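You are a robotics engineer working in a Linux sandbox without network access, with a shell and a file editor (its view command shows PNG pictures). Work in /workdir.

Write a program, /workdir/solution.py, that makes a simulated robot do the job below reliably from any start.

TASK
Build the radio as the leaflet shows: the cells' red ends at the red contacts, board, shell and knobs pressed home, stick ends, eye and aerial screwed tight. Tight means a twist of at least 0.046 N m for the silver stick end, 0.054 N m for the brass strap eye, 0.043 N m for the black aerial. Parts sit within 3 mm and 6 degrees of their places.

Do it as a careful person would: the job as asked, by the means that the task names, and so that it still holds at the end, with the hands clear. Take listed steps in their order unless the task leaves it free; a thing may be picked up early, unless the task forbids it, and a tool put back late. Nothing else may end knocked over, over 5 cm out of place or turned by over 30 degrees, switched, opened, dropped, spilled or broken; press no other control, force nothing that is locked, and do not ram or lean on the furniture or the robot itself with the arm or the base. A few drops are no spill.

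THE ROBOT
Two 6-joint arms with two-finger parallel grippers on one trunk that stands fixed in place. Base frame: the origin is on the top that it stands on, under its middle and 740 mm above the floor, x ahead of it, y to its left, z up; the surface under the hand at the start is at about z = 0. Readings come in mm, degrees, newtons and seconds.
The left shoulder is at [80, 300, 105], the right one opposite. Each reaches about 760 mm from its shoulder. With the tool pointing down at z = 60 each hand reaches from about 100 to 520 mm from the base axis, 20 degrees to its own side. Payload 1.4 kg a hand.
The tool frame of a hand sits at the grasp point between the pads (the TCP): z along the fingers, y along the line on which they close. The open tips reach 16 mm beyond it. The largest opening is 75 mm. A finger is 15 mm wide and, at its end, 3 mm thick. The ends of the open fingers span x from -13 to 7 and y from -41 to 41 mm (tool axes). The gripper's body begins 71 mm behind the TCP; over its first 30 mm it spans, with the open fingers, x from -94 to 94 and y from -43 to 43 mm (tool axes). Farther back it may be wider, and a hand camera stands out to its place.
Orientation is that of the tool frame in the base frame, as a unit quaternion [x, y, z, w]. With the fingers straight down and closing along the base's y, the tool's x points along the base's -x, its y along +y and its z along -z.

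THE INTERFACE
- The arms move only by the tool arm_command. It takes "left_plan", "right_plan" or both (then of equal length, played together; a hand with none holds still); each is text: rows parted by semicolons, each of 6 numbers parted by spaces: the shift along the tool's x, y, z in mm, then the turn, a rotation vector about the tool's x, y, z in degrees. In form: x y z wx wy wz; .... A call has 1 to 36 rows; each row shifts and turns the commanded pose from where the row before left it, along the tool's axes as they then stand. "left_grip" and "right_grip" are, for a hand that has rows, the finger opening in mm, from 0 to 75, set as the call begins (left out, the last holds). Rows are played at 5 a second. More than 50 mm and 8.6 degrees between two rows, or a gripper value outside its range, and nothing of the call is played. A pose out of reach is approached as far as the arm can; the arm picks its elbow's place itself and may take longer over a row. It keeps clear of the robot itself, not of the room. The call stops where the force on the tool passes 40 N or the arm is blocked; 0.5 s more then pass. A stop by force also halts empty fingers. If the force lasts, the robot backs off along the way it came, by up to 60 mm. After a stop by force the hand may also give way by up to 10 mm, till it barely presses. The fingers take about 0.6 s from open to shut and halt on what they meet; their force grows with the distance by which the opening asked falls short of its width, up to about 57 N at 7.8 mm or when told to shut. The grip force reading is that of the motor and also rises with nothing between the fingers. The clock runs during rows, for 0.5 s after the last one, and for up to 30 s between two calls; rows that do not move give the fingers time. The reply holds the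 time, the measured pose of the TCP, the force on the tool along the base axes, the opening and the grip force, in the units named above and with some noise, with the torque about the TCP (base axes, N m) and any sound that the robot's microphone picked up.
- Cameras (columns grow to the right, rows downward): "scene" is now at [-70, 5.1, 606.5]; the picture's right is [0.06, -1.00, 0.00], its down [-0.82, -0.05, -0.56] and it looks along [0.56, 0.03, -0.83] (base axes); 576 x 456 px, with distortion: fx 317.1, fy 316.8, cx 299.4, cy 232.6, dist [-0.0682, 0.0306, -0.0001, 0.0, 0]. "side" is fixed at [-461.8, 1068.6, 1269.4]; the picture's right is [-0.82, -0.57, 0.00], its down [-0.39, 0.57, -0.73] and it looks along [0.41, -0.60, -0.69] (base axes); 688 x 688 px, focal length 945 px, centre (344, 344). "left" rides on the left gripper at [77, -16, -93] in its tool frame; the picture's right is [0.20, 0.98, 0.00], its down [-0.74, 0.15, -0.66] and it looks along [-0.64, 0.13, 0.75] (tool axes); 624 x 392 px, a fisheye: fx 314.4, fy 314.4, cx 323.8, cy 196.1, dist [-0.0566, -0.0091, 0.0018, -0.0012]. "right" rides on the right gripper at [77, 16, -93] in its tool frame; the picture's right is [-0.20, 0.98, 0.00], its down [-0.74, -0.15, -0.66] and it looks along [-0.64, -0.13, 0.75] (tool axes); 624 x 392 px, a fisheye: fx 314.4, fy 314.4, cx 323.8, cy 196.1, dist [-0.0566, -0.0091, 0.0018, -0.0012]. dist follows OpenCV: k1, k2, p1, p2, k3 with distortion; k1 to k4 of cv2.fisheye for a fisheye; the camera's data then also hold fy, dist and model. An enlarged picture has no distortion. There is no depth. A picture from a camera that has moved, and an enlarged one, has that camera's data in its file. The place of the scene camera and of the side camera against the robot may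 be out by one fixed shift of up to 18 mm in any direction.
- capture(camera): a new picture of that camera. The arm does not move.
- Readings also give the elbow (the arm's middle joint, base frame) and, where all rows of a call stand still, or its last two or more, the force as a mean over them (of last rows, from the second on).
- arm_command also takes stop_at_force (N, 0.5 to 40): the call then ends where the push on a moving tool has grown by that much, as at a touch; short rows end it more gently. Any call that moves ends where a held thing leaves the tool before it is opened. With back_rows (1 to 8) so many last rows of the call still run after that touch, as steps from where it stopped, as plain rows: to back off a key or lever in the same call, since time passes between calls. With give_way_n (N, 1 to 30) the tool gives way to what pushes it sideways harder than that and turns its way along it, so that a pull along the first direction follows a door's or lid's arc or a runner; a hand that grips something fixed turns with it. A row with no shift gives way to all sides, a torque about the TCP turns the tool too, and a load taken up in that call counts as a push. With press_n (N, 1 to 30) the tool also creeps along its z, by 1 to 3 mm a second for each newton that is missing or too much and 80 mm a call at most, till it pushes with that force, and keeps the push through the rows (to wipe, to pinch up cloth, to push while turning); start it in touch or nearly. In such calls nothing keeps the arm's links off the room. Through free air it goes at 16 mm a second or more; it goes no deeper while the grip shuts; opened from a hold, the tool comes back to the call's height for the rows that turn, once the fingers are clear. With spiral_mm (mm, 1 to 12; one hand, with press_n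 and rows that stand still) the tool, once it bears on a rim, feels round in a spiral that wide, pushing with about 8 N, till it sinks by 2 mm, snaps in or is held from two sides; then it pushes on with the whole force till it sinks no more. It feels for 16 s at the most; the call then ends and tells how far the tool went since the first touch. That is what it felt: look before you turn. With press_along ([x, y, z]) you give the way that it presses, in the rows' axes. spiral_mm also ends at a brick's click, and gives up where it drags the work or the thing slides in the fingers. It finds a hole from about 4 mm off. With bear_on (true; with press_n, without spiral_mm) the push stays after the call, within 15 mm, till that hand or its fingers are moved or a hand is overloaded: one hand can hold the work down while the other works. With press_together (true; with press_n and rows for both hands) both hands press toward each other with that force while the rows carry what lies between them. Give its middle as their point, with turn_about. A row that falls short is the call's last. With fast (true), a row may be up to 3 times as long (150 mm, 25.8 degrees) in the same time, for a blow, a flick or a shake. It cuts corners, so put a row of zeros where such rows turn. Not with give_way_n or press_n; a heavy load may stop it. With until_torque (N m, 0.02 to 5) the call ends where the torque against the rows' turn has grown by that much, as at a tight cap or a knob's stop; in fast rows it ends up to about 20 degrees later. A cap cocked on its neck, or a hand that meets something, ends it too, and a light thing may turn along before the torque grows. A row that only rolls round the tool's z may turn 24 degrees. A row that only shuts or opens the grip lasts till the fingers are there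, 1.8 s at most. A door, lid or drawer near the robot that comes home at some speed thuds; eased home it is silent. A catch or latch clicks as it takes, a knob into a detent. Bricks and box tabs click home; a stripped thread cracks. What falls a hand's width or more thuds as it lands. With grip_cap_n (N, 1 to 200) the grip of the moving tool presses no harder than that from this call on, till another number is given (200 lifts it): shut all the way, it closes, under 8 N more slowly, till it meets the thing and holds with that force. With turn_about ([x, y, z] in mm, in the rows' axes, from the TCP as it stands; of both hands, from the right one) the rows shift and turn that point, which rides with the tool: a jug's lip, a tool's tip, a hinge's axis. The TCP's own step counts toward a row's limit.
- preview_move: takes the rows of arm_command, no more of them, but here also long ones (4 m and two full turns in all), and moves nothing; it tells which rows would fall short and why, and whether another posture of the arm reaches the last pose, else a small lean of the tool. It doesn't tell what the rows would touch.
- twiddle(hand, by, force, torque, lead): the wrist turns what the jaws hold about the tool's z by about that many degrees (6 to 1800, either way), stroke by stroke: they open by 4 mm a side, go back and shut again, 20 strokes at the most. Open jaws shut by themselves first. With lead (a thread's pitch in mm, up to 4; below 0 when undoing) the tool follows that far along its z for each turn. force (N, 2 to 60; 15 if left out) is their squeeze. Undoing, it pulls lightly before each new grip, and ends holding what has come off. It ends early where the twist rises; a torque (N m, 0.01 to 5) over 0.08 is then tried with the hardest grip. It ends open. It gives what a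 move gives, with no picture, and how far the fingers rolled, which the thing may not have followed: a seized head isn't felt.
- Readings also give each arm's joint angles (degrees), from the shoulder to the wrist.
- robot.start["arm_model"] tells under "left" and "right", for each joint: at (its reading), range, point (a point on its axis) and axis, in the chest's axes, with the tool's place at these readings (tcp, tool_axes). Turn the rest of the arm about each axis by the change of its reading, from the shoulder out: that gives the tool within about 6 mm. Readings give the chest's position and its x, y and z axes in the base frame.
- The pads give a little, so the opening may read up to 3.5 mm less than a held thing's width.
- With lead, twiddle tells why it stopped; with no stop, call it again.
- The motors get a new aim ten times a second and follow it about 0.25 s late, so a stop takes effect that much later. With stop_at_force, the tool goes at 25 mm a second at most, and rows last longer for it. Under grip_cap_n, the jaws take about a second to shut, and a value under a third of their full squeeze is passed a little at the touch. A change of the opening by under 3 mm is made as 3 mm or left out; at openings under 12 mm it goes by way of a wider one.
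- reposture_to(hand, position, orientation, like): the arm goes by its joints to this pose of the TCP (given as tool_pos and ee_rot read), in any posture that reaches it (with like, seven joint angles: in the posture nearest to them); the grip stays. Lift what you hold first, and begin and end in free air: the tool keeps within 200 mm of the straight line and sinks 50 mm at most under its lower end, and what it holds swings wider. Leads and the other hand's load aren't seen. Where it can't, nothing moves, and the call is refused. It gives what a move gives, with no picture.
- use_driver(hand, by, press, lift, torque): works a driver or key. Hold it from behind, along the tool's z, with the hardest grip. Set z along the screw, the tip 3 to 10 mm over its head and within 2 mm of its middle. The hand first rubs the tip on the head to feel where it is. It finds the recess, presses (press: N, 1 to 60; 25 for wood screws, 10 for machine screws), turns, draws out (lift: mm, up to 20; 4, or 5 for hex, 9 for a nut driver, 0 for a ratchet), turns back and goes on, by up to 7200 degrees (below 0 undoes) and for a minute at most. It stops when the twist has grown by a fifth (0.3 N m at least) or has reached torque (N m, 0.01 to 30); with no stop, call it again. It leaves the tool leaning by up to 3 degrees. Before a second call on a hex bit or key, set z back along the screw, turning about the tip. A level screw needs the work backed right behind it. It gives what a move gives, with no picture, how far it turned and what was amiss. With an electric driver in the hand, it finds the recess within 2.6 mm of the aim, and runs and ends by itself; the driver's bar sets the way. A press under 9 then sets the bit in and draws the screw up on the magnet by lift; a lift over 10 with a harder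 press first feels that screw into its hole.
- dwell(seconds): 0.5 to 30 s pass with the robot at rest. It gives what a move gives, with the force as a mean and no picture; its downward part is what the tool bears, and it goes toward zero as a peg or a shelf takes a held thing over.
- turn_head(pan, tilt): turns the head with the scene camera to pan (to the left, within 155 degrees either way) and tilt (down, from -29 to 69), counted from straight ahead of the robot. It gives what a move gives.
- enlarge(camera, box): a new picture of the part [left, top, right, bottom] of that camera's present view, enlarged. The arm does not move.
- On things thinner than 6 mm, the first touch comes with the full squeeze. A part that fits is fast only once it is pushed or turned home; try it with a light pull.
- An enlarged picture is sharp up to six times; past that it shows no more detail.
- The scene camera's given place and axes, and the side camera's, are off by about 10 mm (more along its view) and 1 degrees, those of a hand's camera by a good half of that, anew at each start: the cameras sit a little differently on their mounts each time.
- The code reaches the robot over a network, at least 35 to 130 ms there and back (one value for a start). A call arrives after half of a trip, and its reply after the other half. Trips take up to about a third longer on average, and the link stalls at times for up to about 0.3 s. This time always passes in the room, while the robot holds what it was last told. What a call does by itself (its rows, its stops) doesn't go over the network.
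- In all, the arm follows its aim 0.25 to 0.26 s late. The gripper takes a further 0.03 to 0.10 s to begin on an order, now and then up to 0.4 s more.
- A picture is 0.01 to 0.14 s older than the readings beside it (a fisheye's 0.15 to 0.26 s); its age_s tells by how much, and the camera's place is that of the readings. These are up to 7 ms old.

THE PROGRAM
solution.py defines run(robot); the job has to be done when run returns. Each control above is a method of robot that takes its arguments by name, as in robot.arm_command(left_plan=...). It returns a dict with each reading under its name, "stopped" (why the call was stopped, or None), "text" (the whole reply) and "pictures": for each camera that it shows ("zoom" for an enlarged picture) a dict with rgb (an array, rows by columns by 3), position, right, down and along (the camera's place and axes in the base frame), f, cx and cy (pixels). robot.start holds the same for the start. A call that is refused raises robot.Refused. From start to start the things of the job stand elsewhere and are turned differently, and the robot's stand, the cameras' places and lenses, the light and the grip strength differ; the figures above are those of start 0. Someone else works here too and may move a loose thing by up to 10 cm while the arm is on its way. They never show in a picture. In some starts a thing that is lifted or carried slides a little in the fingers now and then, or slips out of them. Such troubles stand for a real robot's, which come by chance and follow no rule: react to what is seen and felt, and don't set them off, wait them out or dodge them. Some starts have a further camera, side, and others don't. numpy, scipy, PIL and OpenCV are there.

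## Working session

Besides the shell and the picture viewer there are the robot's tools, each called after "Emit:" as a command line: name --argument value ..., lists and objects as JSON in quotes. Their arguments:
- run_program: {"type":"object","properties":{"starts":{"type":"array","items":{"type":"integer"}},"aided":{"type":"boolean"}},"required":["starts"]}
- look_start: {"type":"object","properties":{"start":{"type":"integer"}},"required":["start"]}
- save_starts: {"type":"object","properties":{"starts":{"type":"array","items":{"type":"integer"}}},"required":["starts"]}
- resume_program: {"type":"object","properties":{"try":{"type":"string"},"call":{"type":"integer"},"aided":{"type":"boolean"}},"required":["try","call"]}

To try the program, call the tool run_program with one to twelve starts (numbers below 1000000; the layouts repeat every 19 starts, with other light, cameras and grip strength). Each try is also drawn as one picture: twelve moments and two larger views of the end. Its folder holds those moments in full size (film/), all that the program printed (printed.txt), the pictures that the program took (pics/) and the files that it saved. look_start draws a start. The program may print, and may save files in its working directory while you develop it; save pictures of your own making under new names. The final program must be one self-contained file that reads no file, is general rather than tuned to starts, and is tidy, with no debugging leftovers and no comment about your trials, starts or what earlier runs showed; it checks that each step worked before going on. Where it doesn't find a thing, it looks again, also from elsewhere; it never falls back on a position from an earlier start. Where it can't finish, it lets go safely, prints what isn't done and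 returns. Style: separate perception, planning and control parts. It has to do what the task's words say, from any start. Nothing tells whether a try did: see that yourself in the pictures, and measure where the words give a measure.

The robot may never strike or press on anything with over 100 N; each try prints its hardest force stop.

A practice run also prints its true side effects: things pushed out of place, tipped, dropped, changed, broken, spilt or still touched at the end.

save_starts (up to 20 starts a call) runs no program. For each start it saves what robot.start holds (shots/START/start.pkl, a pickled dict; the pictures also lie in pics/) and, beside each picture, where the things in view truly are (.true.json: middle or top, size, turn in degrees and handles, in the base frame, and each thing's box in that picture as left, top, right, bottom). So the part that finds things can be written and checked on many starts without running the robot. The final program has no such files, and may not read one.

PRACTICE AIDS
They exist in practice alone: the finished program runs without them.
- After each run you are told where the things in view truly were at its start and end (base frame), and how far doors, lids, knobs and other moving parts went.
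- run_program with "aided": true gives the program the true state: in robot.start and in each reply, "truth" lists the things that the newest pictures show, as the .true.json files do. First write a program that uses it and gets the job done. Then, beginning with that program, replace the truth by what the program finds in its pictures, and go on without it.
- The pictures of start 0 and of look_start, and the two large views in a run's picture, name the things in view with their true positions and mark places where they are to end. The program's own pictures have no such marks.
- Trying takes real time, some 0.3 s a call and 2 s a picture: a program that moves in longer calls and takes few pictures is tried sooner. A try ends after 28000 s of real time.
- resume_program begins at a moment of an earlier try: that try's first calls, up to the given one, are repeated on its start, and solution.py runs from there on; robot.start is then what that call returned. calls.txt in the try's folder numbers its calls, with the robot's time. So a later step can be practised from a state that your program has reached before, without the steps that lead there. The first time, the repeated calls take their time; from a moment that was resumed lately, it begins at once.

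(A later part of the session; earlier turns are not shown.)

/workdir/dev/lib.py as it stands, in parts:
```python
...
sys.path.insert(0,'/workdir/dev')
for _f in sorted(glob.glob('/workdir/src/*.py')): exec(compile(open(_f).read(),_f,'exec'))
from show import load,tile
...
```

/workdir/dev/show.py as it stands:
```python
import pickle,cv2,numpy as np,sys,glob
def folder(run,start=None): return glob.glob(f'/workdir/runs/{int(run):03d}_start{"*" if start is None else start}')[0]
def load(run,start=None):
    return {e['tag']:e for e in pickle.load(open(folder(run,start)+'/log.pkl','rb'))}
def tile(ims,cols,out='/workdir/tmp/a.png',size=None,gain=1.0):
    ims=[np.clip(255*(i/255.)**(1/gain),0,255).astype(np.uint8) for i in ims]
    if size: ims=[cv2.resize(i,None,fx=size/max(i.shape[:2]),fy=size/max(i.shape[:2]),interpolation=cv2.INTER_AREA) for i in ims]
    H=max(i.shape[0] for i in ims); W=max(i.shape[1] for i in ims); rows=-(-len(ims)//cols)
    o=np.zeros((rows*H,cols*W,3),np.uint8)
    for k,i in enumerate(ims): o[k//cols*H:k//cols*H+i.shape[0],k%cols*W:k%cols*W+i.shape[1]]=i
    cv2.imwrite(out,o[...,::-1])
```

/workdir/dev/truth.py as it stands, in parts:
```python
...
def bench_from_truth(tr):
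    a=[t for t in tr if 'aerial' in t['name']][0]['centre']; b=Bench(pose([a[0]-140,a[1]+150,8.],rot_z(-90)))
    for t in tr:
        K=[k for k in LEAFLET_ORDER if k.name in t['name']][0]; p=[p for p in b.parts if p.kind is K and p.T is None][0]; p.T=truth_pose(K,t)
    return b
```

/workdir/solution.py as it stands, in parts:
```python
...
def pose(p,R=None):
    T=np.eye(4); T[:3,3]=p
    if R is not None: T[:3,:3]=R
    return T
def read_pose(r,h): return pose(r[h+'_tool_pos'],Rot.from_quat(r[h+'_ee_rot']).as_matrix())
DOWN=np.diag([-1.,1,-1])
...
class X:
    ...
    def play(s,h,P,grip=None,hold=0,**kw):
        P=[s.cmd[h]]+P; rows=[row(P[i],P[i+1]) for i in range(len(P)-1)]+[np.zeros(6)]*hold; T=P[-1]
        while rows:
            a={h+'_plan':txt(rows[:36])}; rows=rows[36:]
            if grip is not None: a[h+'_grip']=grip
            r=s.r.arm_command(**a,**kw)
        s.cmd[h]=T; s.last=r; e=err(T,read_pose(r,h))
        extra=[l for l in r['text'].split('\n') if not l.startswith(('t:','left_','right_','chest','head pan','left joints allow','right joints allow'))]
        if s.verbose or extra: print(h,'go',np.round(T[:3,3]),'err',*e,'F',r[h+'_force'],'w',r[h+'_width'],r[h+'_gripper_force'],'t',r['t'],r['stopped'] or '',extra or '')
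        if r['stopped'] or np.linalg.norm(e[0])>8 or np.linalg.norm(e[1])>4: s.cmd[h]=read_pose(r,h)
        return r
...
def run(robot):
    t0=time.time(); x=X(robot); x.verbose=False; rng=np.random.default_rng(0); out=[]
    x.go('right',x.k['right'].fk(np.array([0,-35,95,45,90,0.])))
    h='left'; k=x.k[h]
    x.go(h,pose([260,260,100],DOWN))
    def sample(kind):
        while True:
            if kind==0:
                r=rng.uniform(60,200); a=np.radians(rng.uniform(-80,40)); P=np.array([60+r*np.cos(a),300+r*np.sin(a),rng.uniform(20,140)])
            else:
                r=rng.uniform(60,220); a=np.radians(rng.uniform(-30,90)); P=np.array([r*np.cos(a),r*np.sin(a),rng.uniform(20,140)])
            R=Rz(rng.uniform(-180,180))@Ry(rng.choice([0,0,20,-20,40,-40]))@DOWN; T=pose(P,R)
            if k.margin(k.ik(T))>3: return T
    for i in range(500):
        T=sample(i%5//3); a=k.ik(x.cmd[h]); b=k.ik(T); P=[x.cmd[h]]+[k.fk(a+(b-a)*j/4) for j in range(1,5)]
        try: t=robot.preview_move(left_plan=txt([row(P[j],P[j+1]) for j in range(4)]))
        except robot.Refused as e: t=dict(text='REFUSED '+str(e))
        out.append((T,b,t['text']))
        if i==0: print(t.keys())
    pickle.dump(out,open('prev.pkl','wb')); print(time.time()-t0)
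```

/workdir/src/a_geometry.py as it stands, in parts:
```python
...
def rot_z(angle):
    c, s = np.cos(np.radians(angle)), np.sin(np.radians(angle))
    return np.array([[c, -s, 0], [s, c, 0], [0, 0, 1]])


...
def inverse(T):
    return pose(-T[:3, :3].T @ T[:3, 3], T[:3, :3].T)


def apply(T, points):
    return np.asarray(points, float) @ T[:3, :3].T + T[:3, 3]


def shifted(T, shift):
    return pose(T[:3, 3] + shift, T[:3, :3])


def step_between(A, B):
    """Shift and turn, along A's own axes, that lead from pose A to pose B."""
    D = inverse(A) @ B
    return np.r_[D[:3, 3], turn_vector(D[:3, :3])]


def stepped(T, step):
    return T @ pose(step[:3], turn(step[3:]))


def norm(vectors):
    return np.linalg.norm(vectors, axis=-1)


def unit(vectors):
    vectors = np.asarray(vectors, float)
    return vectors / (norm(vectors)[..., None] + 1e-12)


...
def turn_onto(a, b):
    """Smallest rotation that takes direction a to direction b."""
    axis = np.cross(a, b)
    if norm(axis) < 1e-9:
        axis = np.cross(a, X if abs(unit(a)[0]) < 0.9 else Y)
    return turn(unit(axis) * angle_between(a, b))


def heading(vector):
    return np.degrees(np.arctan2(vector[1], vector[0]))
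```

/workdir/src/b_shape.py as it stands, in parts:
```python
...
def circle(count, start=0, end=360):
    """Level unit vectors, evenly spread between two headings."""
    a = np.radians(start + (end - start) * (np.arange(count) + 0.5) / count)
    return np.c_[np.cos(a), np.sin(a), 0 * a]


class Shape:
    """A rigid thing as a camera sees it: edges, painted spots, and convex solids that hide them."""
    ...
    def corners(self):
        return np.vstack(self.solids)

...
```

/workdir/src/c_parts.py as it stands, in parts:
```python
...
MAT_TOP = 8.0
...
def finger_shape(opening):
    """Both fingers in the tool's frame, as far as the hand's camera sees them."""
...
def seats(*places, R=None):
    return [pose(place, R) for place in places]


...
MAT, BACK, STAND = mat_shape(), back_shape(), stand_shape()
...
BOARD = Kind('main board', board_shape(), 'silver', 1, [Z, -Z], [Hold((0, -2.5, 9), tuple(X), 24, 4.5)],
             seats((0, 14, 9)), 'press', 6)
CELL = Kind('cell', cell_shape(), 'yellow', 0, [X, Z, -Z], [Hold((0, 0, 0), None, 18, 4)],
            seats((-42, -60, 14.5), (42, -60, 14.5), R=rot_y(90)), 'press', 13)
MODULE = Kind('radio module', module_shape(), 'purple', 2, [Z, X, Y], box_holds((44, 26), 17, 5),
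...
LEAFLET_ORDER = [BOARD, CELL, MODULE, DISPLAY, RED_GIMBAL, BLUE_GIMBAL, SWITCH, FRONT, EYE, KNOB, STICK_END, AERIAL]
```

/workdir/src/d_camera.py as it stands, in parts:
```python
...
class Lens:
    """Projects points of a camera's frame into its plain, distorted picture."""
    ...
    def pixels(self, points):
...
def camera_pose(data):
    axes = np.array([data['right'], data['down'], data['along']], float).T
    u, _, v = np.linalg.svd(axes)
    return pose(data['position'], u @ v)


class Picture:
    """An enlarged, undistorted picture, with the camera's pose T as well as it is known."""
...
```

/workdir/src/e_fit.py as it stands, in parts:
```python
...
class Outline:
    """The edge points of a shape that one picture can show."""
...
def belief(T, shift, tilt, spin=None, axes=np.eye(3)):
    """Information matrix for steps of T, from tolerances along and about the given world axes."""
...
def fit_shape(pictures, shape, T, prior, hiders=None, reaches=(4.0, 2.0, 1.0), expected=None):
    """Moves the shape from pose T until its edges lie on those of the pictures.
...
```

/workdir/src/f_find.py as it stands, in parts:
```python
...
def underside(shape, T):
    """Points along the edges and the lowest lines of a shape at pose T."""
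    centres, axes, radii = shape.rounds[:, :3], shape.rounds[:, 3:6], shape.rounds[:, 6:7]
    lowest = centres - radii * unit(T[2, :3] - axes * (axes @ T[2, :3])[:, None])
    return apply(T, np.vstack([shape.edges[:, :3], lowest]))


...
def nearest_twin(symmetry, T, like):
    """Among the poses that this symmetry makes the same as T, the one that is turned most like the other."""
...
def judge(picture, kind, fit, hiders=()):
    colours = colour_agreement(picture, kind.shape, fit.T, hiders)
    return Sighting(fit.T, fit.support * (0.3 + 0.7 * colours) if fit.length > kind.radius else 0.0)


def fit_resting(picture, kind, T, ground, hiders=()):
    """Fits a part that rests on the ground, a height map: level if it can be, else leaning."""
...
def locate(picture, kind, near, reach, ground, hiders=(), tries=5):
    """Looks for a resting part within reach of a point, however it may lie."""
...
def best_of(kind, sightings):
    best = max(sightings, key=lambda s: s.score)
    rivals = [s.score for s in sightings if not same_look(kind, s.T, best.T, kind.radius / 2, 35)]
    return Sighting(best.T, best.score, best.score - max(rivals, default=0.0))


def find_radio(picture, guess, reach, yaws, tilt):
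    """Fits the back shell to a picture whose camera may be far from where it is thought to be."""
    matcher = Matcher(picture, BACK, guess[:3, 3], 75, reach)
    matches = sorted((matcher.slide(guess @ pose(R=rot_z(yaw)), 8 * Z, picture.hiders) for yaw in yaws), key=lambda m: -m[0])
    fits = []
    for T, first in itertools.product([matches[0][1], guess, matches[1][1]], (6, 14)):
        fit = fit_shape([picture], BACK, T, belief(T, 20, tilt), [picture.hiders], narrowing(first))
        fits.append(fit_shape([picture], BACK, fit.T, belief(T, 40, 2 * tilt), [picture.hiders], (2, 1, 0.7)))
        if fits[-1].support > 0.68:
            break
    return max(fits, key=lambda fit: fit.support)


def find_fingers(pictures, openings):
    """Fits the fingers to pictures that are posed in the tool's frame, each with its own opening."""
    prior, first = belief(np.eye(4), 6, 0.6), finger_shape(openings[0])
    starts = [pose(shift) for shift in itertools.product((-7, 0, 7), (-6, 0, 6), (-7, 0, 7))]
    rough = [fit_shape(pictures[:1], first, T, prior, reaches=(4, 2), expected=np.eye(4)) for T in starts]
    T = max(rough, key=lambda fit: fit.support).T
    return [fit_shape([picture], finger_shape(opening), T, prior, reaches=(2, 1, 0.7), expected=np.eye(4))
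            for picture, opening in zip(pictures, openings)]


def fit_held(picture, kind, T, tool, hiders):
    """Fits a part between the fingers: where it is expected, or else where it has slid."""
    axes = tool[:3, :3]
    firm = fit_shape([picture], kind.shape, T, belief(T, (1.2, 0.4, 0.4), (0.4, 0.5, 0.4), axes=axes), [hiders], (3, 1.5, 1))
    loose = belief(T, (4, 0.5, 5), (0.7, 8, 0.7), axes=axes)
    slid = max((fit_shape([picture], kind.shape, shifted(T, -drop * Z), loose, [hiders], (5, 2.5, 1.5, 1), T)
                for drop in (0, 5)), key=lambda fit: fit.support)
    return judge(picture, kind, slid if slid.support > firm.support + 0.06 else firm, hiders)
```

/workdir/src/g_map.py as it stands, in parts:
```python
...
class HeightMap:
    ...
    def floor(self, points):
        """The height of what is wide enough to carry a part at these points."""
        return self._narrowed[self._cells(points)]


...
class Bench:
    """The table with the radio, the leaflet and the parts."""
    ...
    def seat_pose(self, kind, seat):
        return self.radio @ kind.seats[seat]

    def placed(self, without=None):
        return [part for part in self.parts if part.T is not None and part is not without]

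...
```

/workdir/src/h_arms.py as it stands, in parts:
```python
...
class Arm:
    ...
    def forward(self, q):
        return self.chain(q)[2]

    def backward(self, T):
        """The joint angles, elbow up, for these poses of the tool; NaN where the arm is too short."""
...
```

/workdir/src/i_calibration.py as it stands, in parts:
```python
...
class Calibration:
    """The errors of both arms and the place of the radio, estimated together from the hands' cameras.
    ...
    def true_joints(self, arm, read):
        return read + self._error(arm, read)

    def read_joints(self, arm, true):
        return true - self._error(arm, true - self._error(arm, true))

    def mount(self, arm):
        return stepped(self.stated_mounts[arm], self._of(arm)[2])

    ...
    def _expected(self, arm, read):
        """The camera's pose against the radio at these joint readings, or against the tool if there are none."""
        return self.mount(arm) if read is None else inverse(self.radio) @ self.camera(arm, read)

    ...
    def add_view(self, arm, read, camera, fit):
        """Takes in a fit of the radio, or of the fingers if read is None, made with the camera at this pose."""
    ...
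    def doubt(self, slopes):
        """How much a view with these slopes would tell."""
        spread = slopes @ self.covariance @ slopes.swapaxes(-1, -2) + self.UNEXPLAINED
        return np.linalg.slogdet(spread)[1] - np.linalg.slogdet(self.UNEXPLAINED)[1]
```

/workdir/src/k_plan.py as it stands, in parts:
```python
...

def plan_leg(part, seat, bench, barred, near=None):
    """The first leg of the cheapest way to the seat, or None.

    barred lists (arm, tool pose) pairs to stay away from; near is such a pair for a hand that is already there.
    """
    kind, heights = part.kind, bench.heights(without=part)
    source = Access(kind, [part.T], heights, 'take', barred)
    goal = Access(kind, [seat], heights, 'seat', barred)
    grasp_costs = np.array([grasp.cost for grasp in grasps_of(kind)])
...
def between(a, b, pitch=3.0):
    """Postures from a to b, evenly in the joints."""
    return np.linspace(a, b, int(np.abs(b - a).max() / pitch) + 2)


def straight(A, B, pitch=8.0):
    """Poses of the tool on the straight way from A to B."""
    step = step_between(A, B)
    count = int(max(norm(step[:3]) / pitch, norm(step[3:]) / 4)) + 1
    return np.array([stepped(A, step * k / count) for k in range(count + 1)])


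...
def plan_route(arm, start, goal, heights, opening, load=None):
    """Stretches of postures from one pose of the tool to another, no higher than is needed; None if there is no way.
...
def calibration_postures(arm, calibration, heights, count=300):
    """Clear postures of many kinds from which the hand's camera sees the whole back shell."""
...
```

```bash
cd /workdir; sed -i "s/seats((-42, -60, 14.5), (42, -60, 14.5), R=rot_y(90)), 'press', 13)/seats((-42, -60, 14.5), (42, -60, 14.5), R=rot_y(90)), 'press', 13, spare=3.5)/" src/c_parts.py
cat > src/m_rig.py <<'E'


# ======================================================================
# Control: moves and pictures
# ======================================================================

class Setback(Exception):
    """A step went otherwise than planned."""


def plan_text(rows):
    return '; '.join(' '.join(f'{value:.3f}' for value in row) for row in rows)


def rows_along(start, path, pace):
    """Rows from the start through a dense path of poses, each at most pace mm long."""
    rows, last = [], start
    for T, following in zip(path, [*path[1:], None]):
        step = None if following is None else step_between(last, following)
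        if step is None or norm(step[:3]) > pace or norm(step[3:]) > 8.3:
            for U in straight(last, T, 45)[1:] if norm(step_between(last, T)[3:]) > 8.5 else [T]:
                rows.append(step_between(last, U))
                last = U
    return rows


def zoom_box(lens, camera, point, radius):
    """The part of a camera's plain picture that holds a ball around a point."""
    centre = apply(inverse(camera), point)
    pixel, half = lens.pixels(centre)[0], radius * lens.focal[0] / norm(centre)
    pixel = np.clip(pixel, half / 2, lens.size - half / 2)
    return [int(v) for v in np.r_[np.maximum(pixel - half, 0), np.minimum(pixel + half, lens.size)]]


class Rig:
    """The robot, with its latest readings and what is known of its errors."""

    def __init__(self, robot):
        self.robot, self.readings = robot, robot.start
        pictures = robot.start['pictures']
        self.hands = {arm: Hand(self, arm, Lens(pictures[arm.side])) for arm in ARMS}
        self.calibration = Calibration({arm: inverse(self.hands[arm].read_pose) @ camera_pose(pictures[arm.side])
                                        for arm in ARMS})
        self.scene_lens, self.scene_camera = Lens(pictures['scene']), camera_pose(pictures['scene'])

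    def call(self, control, **arguments):
        try:
            reply = getattr(self.robot, control)(**arguments)
        except self.robot.Refused as refusal:
            raise Setback(f'{control} was refused: {refusal}') from refusal
        if 'left_tool_pos' in reply:
            self.readings = reply
        return reply

    def scene_picture(self, point, radius):
        box = zoom_box(self.scene_lens, self.scene_camera, point, radius)
        return Picture(self.call('enlarge', camera='scene', box=box)['pictures']['zoom'], self.scene_camera)


class Hand:
    """One arm with its gripper and camera. All poses given to it are true ones, not readings."""

    def __init__(self, rig, arm, lens):
        self.rig, self.arm, self.lens = rig, arm, lens
        self.parked = False

    def reading(self, name):
        return self.rig.readings[f'{self.arm.side}_{name}']

    @property
    def read_pose(self):
        return pose(self.reading('tool_pos'), Rotation.from_quat(self.reading('ee_rot')).as_matrix())

    @property
    def joints(self):
        return self.rig.calibration.true_joints(self.arm, self.arm.backward(self.read_pose))

    @property
    def T(self):
        return self.arm.forward(self.joints)

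    @property
    def width(self):
        return self.reading('width')

    def picture(self, point, radius):
        """An enlarged picture of a ball around a point; it also notes the joint readings and the tool's pose."""
        calibration = self.rig.calibration
        box = zoom_box(self.lens, self.T @ calibration.mount(self.arm), point, radius)
        data = self.rig.call('enlarge', camera=self.arm.side, box=box)['pictures']['zoom']
        read = self.arm.backward(camera_pose(data) @ inverse(calibration.stated_mounts[self.arm]))
        camera = calibration.camera(self.arm, read)
        tool = camera @ inverse(calibration.mount(self.arm))
        picture = Picture(data, camera, [(finger_shape(round(2 * self.width) / 2), tool, -0.4)])
        picture.read, picture.tool = read, tool
        return picture

    def rows(self, stretches, pace):
        """Rows along stretches of postures, with a halt after each."""
        rows, last = [], self.read_pose
        for postures in stretches:
            if not np.isfinite(postures).all():
                raise Setback('a pose is out of reach')
            path = self.arm.forward(self.rig.calibration.read_joints(self.arm, postures))
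            rows += rows_along(last, path, pace) + [np.zeros(6)]
            last = path[-1]
        return rows

    def play(self, rows, opening=None, **options):
        self.parked = False
        if opening is not None:
            options[f'{self.arm.side}_grip'] = float(np.clip(opening, 0, 75))
        for first in range(0, len(rows), 36):
            reply = self.rig.call('arm_command', **{f'{self.arm.side}_plan': plan_text(rows[first:first + 36])}, **options)
            if reply['stopped'] or 'out of reach' in reply['text']:
                break
        return reply

    def follow(self, stretches, opening=None, pace=42.0):
        """A move through free air."""
        reply = self.play(self.rows(stretches, pace) + [np.zeros(6)], opening)
        miss = step_between(self.T, self.arm.forward(stretches[-1][-1]))
        if reply['stopped'] or norm(miss[:3]) > 15 or norm(miss[3:]) > 6:
            raise Setback(f'the {self.arm.side} arm stopped short: {reply["stopped"] or "out of reach"}')

    def line_to(self, T):
        return [self.arm.backward(straight(self.T, T, 2.0))]

    def go_straight(self, T, opening=None, pace=15.0):
        self.follow(self.line_to(T), opening, pace)

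    def creep_to(self, T, stages=(), tolerance=0.35):
        """Goes to T by way of stops so many mm short of it, at each of which the friction's lag is made up for."""
        way = unit(self.T[:3, 3] - T[:3, 3])
        for short in stages:
            if norm(self.T[:3, 3] - T[:3, 3]) > short + 2:
                self.go_straight(shifted(T, short * way))
        self.go_straight(T)
        for _ in range(2):
            miss = step_between(self.T, T)
            if norm(miss[:3]) > tolerance or norm(miss[3:]) > 0.5:
                self.go_straight(T)

    def feel_to(self, T, force):
        """Goes straight toward T until the tool is pushed back with this force. True if it met something."""
        return bool(self.play(self.rows(self.line_to(T), 2.5), stop_at_force=force)['stopped'])

    def press(self, force, seconds, **options):
        """Pushes straight down, from a touch or nearly."""
        return self.play([np.zeros(6)] * round(5 * seconds), press_n=force,
                         press_along=[float(v) for v in -self.T[2, :3]], **options)

    def grip(self, opening, **options):
        return self.play([np.zeros(6)], opening, **options)

    def falls_short(self, stretches):
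        """Would the robot refuse part of this way, to keep clear of itself?"""
        path = np.vstack(stretches)
        path = self.arm.forward(self.rig.calibration.read_joints(self.arm, path[np.linspace(0, len(path) - 1, 24).astype(int)]))
        rows = [step_between(A, B) for A, B in zip([self.read_pose, *path], path)]
        return 'fall short' in self.rig.call('preview_move', **{f'{self.arm.side}_plan': plan_text(rows)})['text']
E
cat > src/n_skills.py <<'E'


# ======================================================================
# Control: skills
# ======================================================================

GRIP_FORCE = 30.0
SEEN = 0.33  # the least score at which a part counts as seen


@dataclass
class Load:
    """A part in a hand."""
    part: Part
    hand: Hand
    T: np.ndarray  # its pose in the tool's frame
    width: float   # the opening that the fingers read on it


class Builder:
    def __init__(self, robot):
        self.rig = Rig(robot)
        self.bench = None
        self.load = None
        self.barred = []

    # ---- getting about

    def park(self, hand):
        """Folds the arm back, out of the way of the other and of the scene camera."""
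        if hand.parked:
            return
        swing = 0 if hand.arm.side == 'right' else -20
        ready, folded = np.array([swing, -5, 95, 62, 90, 0.0]), np.array([swing, -35, 95, 45, 90, -100.0])
        stretches = [between(hand.joints, ready)]
        if self.bench:
            stretches = self.route(hand, hand.arm.forward(ready), hand.width)
        hand.follow(stretches[:-1] + [np.vstack([stretches[-1], between(ready, folded)])])
        hand.parked = True

    def call_out(self, arm):
        """The hand of this arm, with the other one parked."""
        for other in ARMS:
            if other is not arm:
                self.park(self.rig.hands[other])
        return self.rig.hands[arm]

    def route(self, hand, goal, opening):
        load = None
        if self.load:
            shape = self.load.part.kind.shape
            load = apply(self.load.T, np.vstack([shape.edges[::len(shape.edges) // 80 + 1, :3], shape.corners()[::4]]))
        stretches = plan_route(hand.arm, hand.T, goal, self.bench.heights(), opening, load)
        if stretches is None:
            raise Setback('there is no clear way')
        return stretches

    def travel(self, hand, goal, opening=None):
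        hand.follow(self.route(hand, goal, hand.width if opening is None else opening), opening)

    # ---- getting to know the arms

    def find_bench(self):
        rig = self.rig
        guess = pose((290, 115, MAT_TOP), rot_z(-90))
        picture = rig.scene_picture(guess[:3, 3], 330)
        fit = find_radio(picture, guess, 200, range(-24, 25, 6), 1.5)
        picture = rig.scene_picture(fit.T[:3, 3], 150)
        fit = find_radio(picture, fit.T, 15, (-2, 0, 2), 1.5)
        if fit.support < 0.5:
            raise Setback('the back shell is not in sight')
        self.scene_from_radio = inverse(fit.T) @ rig.scene_camera
        rig.calibration.rough_radio = pose(np.r_[fit.T[:2, 3], MAT_TOP], rot_z(heading(fit.T[:, 0])))
        self.bench = Bench(rig.calibration.radio)

    def calibrate(self, arm, views=8):
        hand, calibration, heights = self.call_out(arm), self.rig.calibration, self.bench.heights()
        postures = calibration_postures(arm, calibration, heights)
        slopes = calibration.slopes(arm, postures)
        hand.follow([between(hand.joints, np.array([10, -5, 95, 62, 90, 0.0]))])
        self.sight_fingers(hand)
        good = 0
        for _ in range(2 * views):
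            worth = calibration.doubt(slopes) - np.abs(postures - hand.joints).max(axis=1) / 150
            k = worth.argmax()
            hand.follow(self.route(hand, arm.forward(postures[k]), 75))
            picture = hand.picture(calibration.radio[:3, 3], 135 if good else 170)
            fit = find_radio(picture, calibration.radio, 45 if good < 3 else 15, (-5, -2.5, 0, 2.5, 5), 3 if good < 3 else 1)
            if fit.support > 0.55:
                calibration.add_view(arm, picture.read, picture.T, fit)
                good += 1
            postures, slopes = np.delete(postures, k, 0), np.delete(slopes, k, 0)
            if good == views:
                self.bench.radio = calibration.radio
                return
        raise Setback(f'the {arm.side} hand cannot make out the back shell')

    def sight_fingers(self, hand):
        calibration, pictures, openings = self.rig.calibration, [], []
        for opening in (24, 75):
            hand.grip(opening)
            hand.play([np.zeros(6)])
            picture = hand.picture(apply(hand.T, (-5, 0, -10)), 30 + opening / 2)
            picture.T = calibration.stated_mounts[hand.arm]
            pictures.append(picture)
            openings.append(round(2 * hand.width) / 2)
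        for fit in find_fingers(pictures, openings):
            if fit.support > 0.5:
                calibration.add_view(hand.arm, None, pictures[0].T, fit)

    # ---- taking a part

    def look_at(self, hand, part, reach=12.0):
        kind, centre = part.kind, apply(part.T, part.kind.middle)
        picture = hand.picture(centre, kind.radius + reach + 8)
        hiders = self.bench.hiders(picture, centre, kind.radius, without=part)
        ground = self.bench.heights(without=part)
        sighting = fit_resting(picture, kind, part.T, ground, hiders)
        if sighting.score < 0.65 or not part.sure:
            sighting = best_of(kind, [sighting, locate(picture, kind, centre, reach, ground, hiders)])
        if sighting.score < SEEN:
            part.T = None
            raise Setback(f'the {kind.name} is not where it was')
        part.T, part.sure = sighting.T, True

    def line_up(self, part, seat):
        """Brings a hand over the part, looking and planning until both agree. Returns the leg to make."""
        near = None
        for _ in range(8):
            leg = plan_leg(part, self.bench.seat_pose(part.kind, seat), self.bench, self.barred, near)
            if leg is None:
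                raise Setback(f'no hand can get the {part.kind.name} to its seat')
            hand, hover = self.call_out(leg.arm), stepped(leg.take, np.r_[0, 0, -HOVER, 0, 0, 0])
            miss = step_between(hand.T, hover)
            if near and norm(miss[:3]) < 7 and norm(miss[3:]) < 9:
                return leg
            self.travel(hand, hover, min(75, leg.grasp.width + 24))
            self.look_at(hand, part)
            near = leg.arm, leg.take
        raise Setback(f'the hand does not come to rest over the {part.kind.name}')

    def take(self, part, leg):
        hand, width = self.rig.hands[leg.arm], leg.grasp.width
        hand.go_straight(stepped(leg.take, np.r_[0, 0, 8 - HOVER, 0, 0, 0]), width + 2 * TAKE_GAP)
        hand.creep_to(leg.take, stages=(10,))
        planned, actual = inverse(leg.take) @ part.T, inverse(hand.T) @ part.T
        hand.grip(0, grip_cap_n=GRIP_FORCE)
        if not width - 4.5 < hand.width < width + 1.5:
            hand.grip(width + 2 * TAKE_GAP)
            hand.go_straight(stepped(hand.T, np.r_[0, 0, -HOVER, 0, 0, 0]))
            raise Setback(f'the fingers did not close on the {part.kind.name}')
        self.load = Load(part, hand, shifted(planned, (actual - planned)[:3, 3] * (1, 0, 1)), hand.width)
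        part.T = None
        hand.go_straight(shifted(hand.T, LIFT * Z))

    def look_at_load(self, radius=0.0):
        """Measures how the part lies in the fingers. Returns the picture."""
        load, kind = self.load, self.load.part.kind
        if load.hand.width < load.width - 3:
            self.load = None
            raise Setback(f'the {kind.name} has slipped out')
        picture = load.hand.picture(apply(load.hand.T @ load.T, kind.middle), max(kind.radius + 8, radius))
        sighting = fit_held(picture, kind, picture.tool @ load.T, picture.tool, picture.hiders)
        if sighting.score > SEEN:
            load.T = inverse(picture.tool) @ sighting.T
        return picture

    def tool_for(self, T, like):
        """The tool's pose that brings the load to pose T, turned as near as can be like the other pose."""
        return nearest_twin(self.load.part.kind.spins, T, like @ self.load.T) @ inverse(self.load.T)

    def let_go(self, width):
        hand, part = self.load.hand, self.load.part
        part.T = hand.T @ self.load.T
        hand.grip(width + 2 * RELEASE_GAP)
        self.load = None

    # ---- putting it down

    def set_down(self, leg):
        hand, part = self.load.hand, self.load.part
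        self.travel(hand, shifted(leg.put, LIFT * Z))
        self.look_at_load()
        points = underside(part.kind.shape, leg.put @ self.load.T)
        drop = (points[:, 2] - self.bench.heights().floor(points)).min()
        hand.creep_to(shifted(leg.put, (0.3 - drop) * Z), stages=(5,), tolerance=0.7)
        self.let_go(leg.grasp.width)
        hand.go_straight(stepped(hand.T, np.r_[0, 0, -HOVER, 0, 0, 0]), leg.grasp.width + 2 * TAKE_GAP)
        part.T = come_to_rest(part.kind, part.T, self.bench.heights(without=part))

    def sight_radio(self, picture, point):
        """The radio's pose as this picture shows it around a point."""
        bench, hiders = self.bench, list(picture.hiders)
        if self.load:
            hiders.append((self.load.part.kind.shape, picture.tool @ self.load.T, -0.3))
        shape = Shape(1.5).add(BACK)
        for part in bench.placed():
            if part.seat is not None:
                shape.add(part.kind.shape, inverse(bench.radio) @ part.T)
        anchor = pose(apply(inverse(bench.radio), point))
        T = bench.radio @ anchor
        fit = fit_shape([picture], Shape(1.2).add(shape, inverse(anchor)), T, belief(T, (1.5, 1.5, 0.7), 0.25, 0.4),
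                        [hiders], (3, 1.5, 0.8))
        return fit.T @ inverse(anchor) if fit.support > 0.4 and fit.length > 60 else bench.radio

    def aim(self, leg, seat):
        """Brings the load to just over its guides. Returns the tool's pose at which it would be home."""
        hand, kind = self.load.hand, self.load.part.kind
        home = self.tool_for(self.bench.seat_pose(kind, seat), leg.put)
        self.travel(hand, shifted(home, (kind.entry + LIFT) * Z))
        for height in (7, 1.5):
            picture = self.look_at_load(55)
            radio = self.sight_radio(picture, self.bench.seat_pose(kind, seat)[:3, 3])
            home = self.tool_for(radio @ kind.seats[seat], leg.put)
            hand.creep_to(shifted(home, (kind.entry + height) * Z), stages=(5,) * (height > 2), tolerance=0.6 if height > 2 else 0.3)
        return home

    def insert(self, leg, seat):
        hand, part, kind = self.load.hand, self.load.part, self.load.part.kind
        home = self.aim(leg, seat)
        hand.feel_to(shifted(home, (kind.spare - 1) * Z), 10)
        if kind.fastening != 'set' and not kind.spare:
            hand.press(25 if kind.fastening == 'press' else 5, 2)
        if kind.fastening == 'screw':
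            self.rig.call('twiddle', hand=hand.arm.side, by=1080, force=20, torque=0.07, lead=0.8)
        self.let_go(leg.grasp.width)
        part.T, part.seat = nearest_twin(kind.symmetry, self.bench.seat_pose(kind, seat), part.T), seat
        hand.go_straight(stepped(hand.T, np.r_[0, 0, -HOVER, 0, 0, 0]))
        self.check(hand, part)

    def check(self, hand, part):
        kind = part.kind
        picture = hand.picture(apply(part.T, kind.middle), max(kind.radius + 8, 50))
        hiders = self.bench.hiders(picture, apply(part.T, kind.middle), kind.radius, without=part)
        seat, part.seat = part.seat, None
        radio = self.sight_radio(picture, part.T[:3, 3])
        part.seat = seat
        T = radio @ inverse(self.bench.radio) @ part.T
        fit = fit_shape([picture], kind.shape, T, belief(T, (0.3, 0.3, 4), 1.5, 1), [hiders], (5, 2.5, 1))
        return step_between(T, fit.T), fit.support
E
cat >> src/f_find.py <<'E'


def come_to_rest(kind, T, ground):
    """The pose into which a part that is let go at pose T will most likely settle."""
    upward = T[2, :3]
    choices = [Z, -Z, unit(upward * (1, 1, 0))] if not kind.spins else [side * axis for side in (1, -1) for axis in (X, Y, Z)]
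    R = turn_onto(T[:3, :3] @ max(choices, key=lambda up: up @ upward), Z) @ T[:3, :3]
    centre = apply(T, kind.middle)
    centre[2] = ground.floor(centre) - ((kind.corners - kind.middle) @ R[2]).min()
    return pose(centre - R @ kind.middle, R)
E
cat > src/o_job.py <<'E'


# ======================================================================
# The job
# ======================================================================

def build_in(builder, kind, seat):
    part = [p for p in builder.bench.parts if p.kind is kind and p.seat is None][0]
    for _ in range(5):
        leg = builder.line_up(part, seat)
        builder.take(part, leg)
        if leg.last:
            return builder.insert(leg, seat)
        builder.set_down(leg)


def run(robot):
    builder = Builder(robot)
    for hand in builder.rig.hands.values():
        builder.park(hand)
    builder.find_bench()
    for arm in ARMS:
        builder.calibrate(arm)
    builder.survey()
    for kind in LEAFLET_ORDER:
        for seat in range(len(kind.seats)):
            build_in(builder, kind, seat)
E
cat > dev/harness.py <<'E'


# ---------------- development harness ----------------
import pickle, time, os, traceback
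np.set_printoptions(precision=2, suppress=True, linewidth=200)
TRACE = open('trace.txt', 'w'); STATE = dict(n=0, pics=0, t0=time.time(), depth=0, builder=None, truth=None, t=0)
def note(*a):
    print(f'[{STATE["n"]:4d} {STATE["t"]:6.1f}]' + ' ' * STATE['depth'], *a, file=TRACE, flush=True)
SKIP = ('t:', 'left_', 'right_', 'chest', 'head pan', 'left joints allow', 'right joints allow')
class Spy:
    def __init__(s, r): s.r = r; s.start = r.start; s.Refused = r.Refused; STATE['truth'] = r.start.get('truth')
    def __getattr__(s, name):
        def f(**k):
            STATE['n'] += 1
            try: r = getattr(s.r, name)(**k)
            except s.r.Refused as e: note('REFUSED', name, e); raise
            STATE['t'] = r.get('t', STATE['t'])
            if r.get('truth'): STATE['truth'] = r['truth']
            if name in ('enlarge', 'capture'): STATE['data'] = r['pictures']; return r
            h = k.get('hand') or ('left' if 'left_plan' in k else 'right')
            extra = ' | '.join(l for l in r['text'].split('\n') if not l.startswith(SKIP))
            opts = {a: (round(v, 1) if isinstance(v, float) else v) for a, v in k.items() if not a.endswith('plan') and a != 'press_along'}
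            if name == 'preview_move' or h + '_tool_pos' not in r: note(' .', name, extra); return r
            b = STATE['builder']; p = pose(r[h + '_tool_pos'], Rotation.from_quat(r[h + '_ee_rot']).as_matrix()); arm = ARMS[h == 'right']
            T = arm.forward(b.rig.calibration.true_joints(arm, arm.backward(p))) if b else p
            note(' .', h[0], name[:7], k.get(h + '_plan', ';').count(';') + 1, opts or '', T[:3, 3], 'F', r[h + '_force'], 'w', r[h + '_width'], r[h + '_gripper_force'], r['stopped'] or '', extra)
            return r
        return f
def shot(pic, items, text, hiders=()):
    STATE['pics'] += 1; im = np.clip(255 * (pic.rgb / 255.) ** (1 / 1.3), 0, 255).astype(np.uint8)
    for k, (sh, T) in enumerate(items):
        for p in Outline(pic, sh, T, hiders, limit=2000).pixels:
            cv2.circle(im, tuple(np.round(p * 16).astype(int)), 9, [(255, 0, 255), (0, 255, 255), (255, 255, 0)][k % 3], -1, cv2.LINE_AA, 4)
    for c, w in (((0, 0, 0), 4), ((255, 255, 0), 1)): cv2.putText(im, f'{STATE["n"]} {text}', (3, 20), 0, .7, c, w)
    os.makedirs('look', exist_ok=True); cv2.imwrite(f'look/{STATE["n"]:04d}_{STATE["pics"]:03d}.jpg', im[..., ::-1])
def keep(tag, pic, **more):
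    os.makedirs('keep', exist_ok=True)
    d = dict(tag=tag, jpg=cv2.imencode('.jpg', pic.rgb, [1, 97])[1], f=pic.f, centre=pic.centre, T=pic.T, tool=getattr(pic, 'tool', None), read=getattr(pic, 'read', None), truth=STATE['truth'], n=STATE['n'], **more)
    b = STATE['builder']
    if b and b.bench: d.update(radio=b.bench.radio, parts=[(p.kind.name, p.T, p.seat) for p in b.bench.parts], widths=[h.width for h in b.rig.hands.values()])
    pickle.dump(d, open(f'keep/{STATE["n"]:04d}_{tag}.pkl', 'wb'))
def after(owner, name):
    def deco(g):
        f = owner[name] if isinstance(owner, dict) else getattr(owner, name)
        def w(*a, **k):
            r = f(*a, **k); g(r, *a, **k); return r
        owner.__setitem__(name, w) if isinstance(owner, dict) else setattr(owner, name, w)
    return deco
def traced(cls, name):
    f = getattr(cls, name)
    def w(s, *a, **k):
        note(name, *[x.kind.name if isinstance(x, Part) else x.name if isinstance(x, Kind) else x for x in a if isinstance(x, (Part, Kind, int))]); STATE['depth'] += 1
        try: return f(s, *a, **k)
        except Setback as e: note('SETBACK', name, e); raise
        finally: STATE['depth'] -= 1
    setattr(cls, name, w)
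def off_truth(kind, T):
    c = apply(T, kind.middle); d = [c - t['centre'] for t in STATE['truth'] or [] if kind.name in t['name']]
    return min(d, key=norm).round(1) if d else None
G = globals()
exec(HOOKS)
_run = run
def run(robot):
    _init = Builder.__init__
    def init(s, r): _init(s, r); STATE['builder'] = s
    Builder.__init__ = init
    try: (G.get('dev_run') or _run)(Spy(robot))
    except Exception: note(traceback.format_exc()); print(traceback.format_exc()[-700:])
    print('real', round(time.time() - STATE['t0']), 'cpu', round(time.process_time()))
E
cat > dev/hooks.py <<'E'
for _n in ('park','find_bench','calibrate','line_up','take','set_down','insert','aim','survey','press_home','screw','recover'):
    if hasattr(Builder,_n): traced(Builder,_n)
@after(G,'find_radio')
def _(r,pic,guess,*a): note('radio fit',round(r.support,2),step_between(guess,r.T)); shot(pic,[(BACK,r.T)],f'radio {r.support:.2f}',pic.hiders); keep('radio',pic,fit=(r.T,r.support,r.information))
@after(G,'find_fingers')
def _(r,pics,ws):
    for f,p,w in zip(r,pics,ws): note('fingers',w,round(f.support,2),step_between(np.eye(4),f.T)); shot(p,[(finger_shape(w),f.T)],f'fingers {f.support:.2f}'); keep(f'fingers{int(w)}',p,fit=(f.T,f.support,f.information),w=w)
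@after(Builder,'calibrate')
def _(r,b,arm,*a):
    c=b.rig.calibration; note('cal',c._of(arm).ravel(),'radio',c.radio[:3,3],round(heading(c.radio[:,0]),2))
    note('resid',np.array([step_between(c._expected(a,rd),seen) for a,rd,seen,_,_ in c.views if a is arm and rd is not None]).std(0))
    pickle.dump(dict(mounts=[c.stated_mounts[a] for a in ARMS],rough=c.rough_radio,values=c.values,views=[(ARMS.index(v[0]),)+v[1:4] for v in c.views],scene=b.scene_from_radio),open('cal.pkl','wb'))
_pic=Hand.picture
def _p(s,*a):
    STATE['pic']=_pic(s,*a); return STATE['pic']
Hand.picture=_p
_look=Builder.look_at
def _l(b,hand,part,*a):
    T0=part.T
    try: return _look(b,hand,part,*a)
    finally:
        pic=STATE['pic']; K=part.kind; keep('look',pic,kind=K.name,T0=T0,T1=part.T)
        if part.T is None: shot(pic,[(K.shape,T0)],'LOST',pic.hiders)
        else:
            f=fit_shape([pic],K.shape,part.T,belief(part.T,.01,.01),[pic.hiders],(1,)); s=judge(pic,K,f,pic.hiders).score
            note('saw',K.name,round(s,2),apply(part.T,K.middle).round(1),'up',part.T[2,:3],'vs truth',off_truth(K,part.T)); shot(pic,[(K.shape,part.T)],f'look {s:.2f}',pic.hiders)
Builder.look_at=_l
@after(G,'fit_held')
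def _(r,pic,K,T,tool,hiders):
    note('held',K.name,round(r.score,2),'moved',tool[:3,:3].T@(apply(r.T,K.middle)-apply(T,K.middle)),step_between(T,r.T)[3:],'vs truth',off_truth(K,r.T)); shot(pic,[(K.shape,r.T)],f'held {r.score:.2f}',hiders); keep('held',pic,kind=K.name,T0=T,T1=r.T)
@after(Builder,'sight_radio')
def _(r,b,pic,point):
    note('radio seen off by',apply(r@inverse(b.bench.radio),point)-point,step_between(b.bench.radio,r)[3:]); STATE['radio']=r
@after(Builder,'check')
def _(r,b,hand,part):
    note('check',part.kind.name,r,'seat vs truth',off_truth(part.kind,part.T)); pic=STATE['pic']; T=STATE['radio']@inverse(b.bench.radio)@part.T
    shot(pic,[(part.kind.shape,T)],'check',pic.hiders); keep('check',pic,kind=part.kind.name,T1=T)
@after(G,'plan_leg')
def _(r,part,*a):
    note('leg',r and f'{r.arm.side} slant {r.grasp.slant} last {r.last} cost {r.cost:.1f} take {r.take[:3,3].round()} put {r.put[:3,3].round()} q {r.arm.backward(r.take).round()}')
E
cat > dev/build.py <<'E'
import sys,glob
s=''.join(open(f).read() for f in sorted(glob.glob('/workdir/src/*.py')))
if sys.argv[1]!='final':
    hooks=''.join(open(f'/workdir/dev/{f}.py').read()+'\n' for f in ['truth']+sys.argv[2:]+['hooks'])
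    s+='\nHOOKS = '+repr(hooks)+'\n'+open('/workdir/dev/harness.py').read()
open('/workdir/solution.py','w').write(s); compile(s,'solution.py','exec'); print(s.count('\n'),'lines')
E
cat > dev/aid.py <<'E'
def _survey(b):
    for h in b.rig.hands.values(): b.park(h)
    b.rig.call('capture',camera='scene'); t=bench_from_truth(STATE['truth']); note('true radio',t.radio[:3,3],'est',b.bench.radio[:3,3])
    for p,q in zip(b.bench.parts,t.parts):
        if p.seat is None: p.T=q.T; p.sure=False
Builder.survey=_survey
E
cat > dev/x1.py <<'E'
def dev_run(robot):
    b=Builder(robot)
    for hand in b.rig.hands.values(): b.park(hand)
    b.find_bench()
    for arm in ARMS: b.calibrate(arm)
    b.survey()
    build_in(b,BOARD,0)
E
python dev/build.py dev aid x1; cat > tmp/v3.py <<'E'
exec(open('/workdir/dev/lib.py').read())
import time
for y in (40,190):
  c=Calibration({a:pose([77,16*a.sign,-93]) for a in ARMS}); c.rough_radio=pose([315,y,8],rot_z(-90)); b=Bench(c.radio); H=b.heights()
  for a in ARMS:
    t=time.time(); q=calibration_postures(a,c,H); s=c.slopes(a,q); print(y,a.side,len(q),q.min(0),q.max(0),time.time()-t)
    T=a.forward(np.array([0,-35,95,45,90,-100.])); print(apply(T,[77,16*a.sign,-93]))
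E
python tmp/v3.py
```

```text
2056 lines
40 left 300 [ -23.62  -39.71   73.05   35.54   45.85 -111.01] [104.96  20.54 135.73  81.97 134.77 111.82] 0.3360939025878906
[254.4  421.94 462.67]
40 right 300 [  -2.84  -39.63   57.15   27.13   45.02 -110.32] [ 97.21  31.27 137.36  81.97 132.67 110.22] 0.17056798934936523
[ 254.4  -421.94  462.67]
190 left 125 [ -26.55  -39.76   86.29   58.29   46.31 -109.97] [ 97.86  10.82 135.99  81.79 131.02 110.59] 0.22861504554748535
[254.4  421.94 462.67]
190 right 204 [  18.65  -34.12   46.12    3.34   45.16 -111.07] [ 93.71  36.95 139.4   81.86 129.65 110.01] 0.16291332244873047
[ 254.4  -421.94  462.67]
```

```bash
cd /workdir; sed -i 's/45, 90, -100.0\]/45, 90, 100.0]/' src/n_skills.py; python dev/build.py dev aid x1
```

```text
2056 lines
```

Emit:
run_program --starts '[4,11]' --aided true

```text
start 4: the program ran to its end; ended at 196 s after 95 calls; force stops 0; side effects: none; picture: runs/011_start4/film.png
truly, at the start (base frame, mm): yellow cell middle [154.0, -24.0, 9.0], turned -108.0 degrees; yellow cell middle [300.0, -110.0, 17.0], turned -90.0 degrees; black display middle [484.0, -222.0, 22.0], turned -62.0 degrees; purple radio module middle [307.0, -375.0, 30.0], turned -103.0 degrees; red gimbal middle [483.0, 0.0, 32.0], turned 103.0 degrees; orange switch middle [444.0, -377.0, 32.0], turned -159.0 degrees; blue gimbal middle [223.0, -358.0, 32.0], turned 156.0 degrees; orange switch middle [474.0, -311.0, 32.0], turned -30.0 degrees; green main board middle [310.0, -210.0, 15.0], turned -90.0 degrees; white front shell middle [322.0, 383.0, 21.0], turned 45.0 degrees; silver stick end middle [397.0, -245.0, 14.0], turned -160.0 degrees; black knob middle [250.0, 175.0, 16.0], turned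 -90.0 degrees; silver stick end middle [413.0, -323.0, 14.0], turned -104.0 degrees; black knob middle [302.0, 193.0, 16.0], turned 83.0 degrees; brass strap eye middle [436.0, 219.0, 16.0], turned -29.0 degrees; black aerial middle [455.0, -110.0, 48.0], turned -90.0 degrees
truly, at the end (base frame, mm): yellow cell middle [154.0, -24.0, 9.0], turned -108.0 degrees; yellow cell middle [300.0, -110.0, 17.0], turned -90.0 degrees; black display middle [484.0, -222.0, 22.0], turned -62.0 degrees; purple radio module middle [307.0, -375.0, 30.0], turned -102.0 degrees; red gimbal middle [483.0, 0.0, 32.0], turned 103.0 degrees; orange switch middle [444.0, -377.0, 32.0], turned -159.0 degrees; blue gimbal middle [223.0, -358.0, 32.0], turned 156.0 degrees; orange switch middle [474.0, -311.0, 32.0], turned -30.0 degrees; green main board middle [329.0, 40.0, 24.0], turned -90.0 degrees; white front shell middle [322.0, 383.0, 21.0], turned 45.0 degrees; silver stick end middle [396.0, -245.0, 14.0], turned -162.0 degrees; black knob middle [250.0, 175.0, 16.0], turned -90.0 degrees; silver stick end middle [413.0, -324.0, 14.0], turned -94.0 degrees; black knob middle [302.0, 193.0, 16.0], turned 84.0 degrees; brass strap eye middle [432.0, 221.0, 16.0], turned -30.0 degrees; black aerial middle [455.0, -110.0, 48.0], turned -90.0 degrees
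real 194 cpu 28

start 11: the program ran to its end; ended at 95 s after 40 calls; force stops 0; side effects: none; picture: runs/011_start11/film.png
truly, at the start (base frame, mm): yellow cell middle [250.0, 40.0, 17.0], turned -90.0 degrees; yellow cell middle [300.0, 40.0, 17.0], turned -90.0 degrees; black display middle [245.0, -149.0, 22.0], turned 81.0 degrees; purple radio module middle [223.0, -229.0, 30.0], turned -5.0 degrees; red gimbal middle [454.0, 130.0, 32.0], turned -131.0 degrees; orange switch middle [430.0, -36.0, 32.0], turned 153.0 degrees; blue gimbal middle [359.0, -239.0, 30.0], turned -61.0 degrees; orange switch middle [469.0, -205.0, 32.0], turned 161.0 degrees; green main board middle [310.0, -60.0, 15.0], turned -90.0 degrees; white front shell middle [313.0, 511.0, 21.0], turned 88.0 degrees; silver stick end middle [430.0, -87.0, 14.0], turned 121.0 degrees; black knob middle [245.0, 333.0, 16.0], turned 127.0 degrees; silver stick end middle [414.0, -144.0, 14.0], turned -101.0 degrees; black knob middle [310.0, 345.0, 16.0], turned 51.0 degrees; brass strap eye middle [430.0, 286.0, 16.0], turned 163.0 degrees; black aerial middle [455.0, 40.0, 48.0], turned -90.0 degrees
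truly, at the end (base frame, mm): yellow cell middle [250.0, 40.0, 17.0], turned -90.0 degrees; yellow cell middle [300.0, 40.0, 17.0], turned -90.0 degrees; black display middle [245.0, -149.0, 22.0], turned 81.0 degrees; purple radio module middle [223.0, -229.0, 30.0], turned -5.0 degrees; red gimbal middle [454.0, 130.0, 32.0], turned -131.0 degrees; orange switch middle [430.0, -36.0, 32.0], turned 153.0 degrees; blue gimbal middle [359.0, -239.0, 30.0], turned -61.0 degrees; orange switch middle [469.0, -205.0, 32.0], turned 161.0 degrees; green main board middle [310.0, -60.0, 15.0], turned -90.0 degrees; white front shell middle [313.0, 511.0, 21.0], turned 88.0 degrees; silver stick end middle [430.0, -87.0, 14.0], turned 121.0 degrees; black knob middle [245.0, 333.0, 16.0], turned 127.0 degrees; silver stick end middle [414.0, -144.0, 14.0], turned -101.0 degrees; black knob middle [310.0, 345.0, 16.0], turned 51.0 degrees; brass strap eye middle [430.0, 286.0, 16.0], turned 163.0 degrees; black aerial middle [455.0, 40.0, 48.0], turned -90.0 degrees
ing>", line 31, in dev_run
  File "solution.py", line 2033, in w
    r = f(*a, **k); g(r, *a, **k); return r
  File "solution.py", line 2040, in w
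    try: return f(s, *a, **k)
                ~^^^^^^^^^^^^
  File "solution.py", line 1804, in calibrate
    hand.follow(self.route(hand, arm.forward(postures[k]), 75))
    ~~~~~~~~~~~^^^^^^^^^^^^^^^^^^^^^^^^^^^^^^^^^^^^^^^^^^^^^^^^
  File "solution.py", line 1681, in follow
    raise Setback(f'the {self.arm.side} arm stopped short: {reply["stopped"] or "out of reach"}')
<run_path>.Setback: the right arm stopped short: stopped in row 20 (right hand): the arm was blocked (upper arm on something outside); the commanded pose is now the measured one

real 93 cpu 18
```

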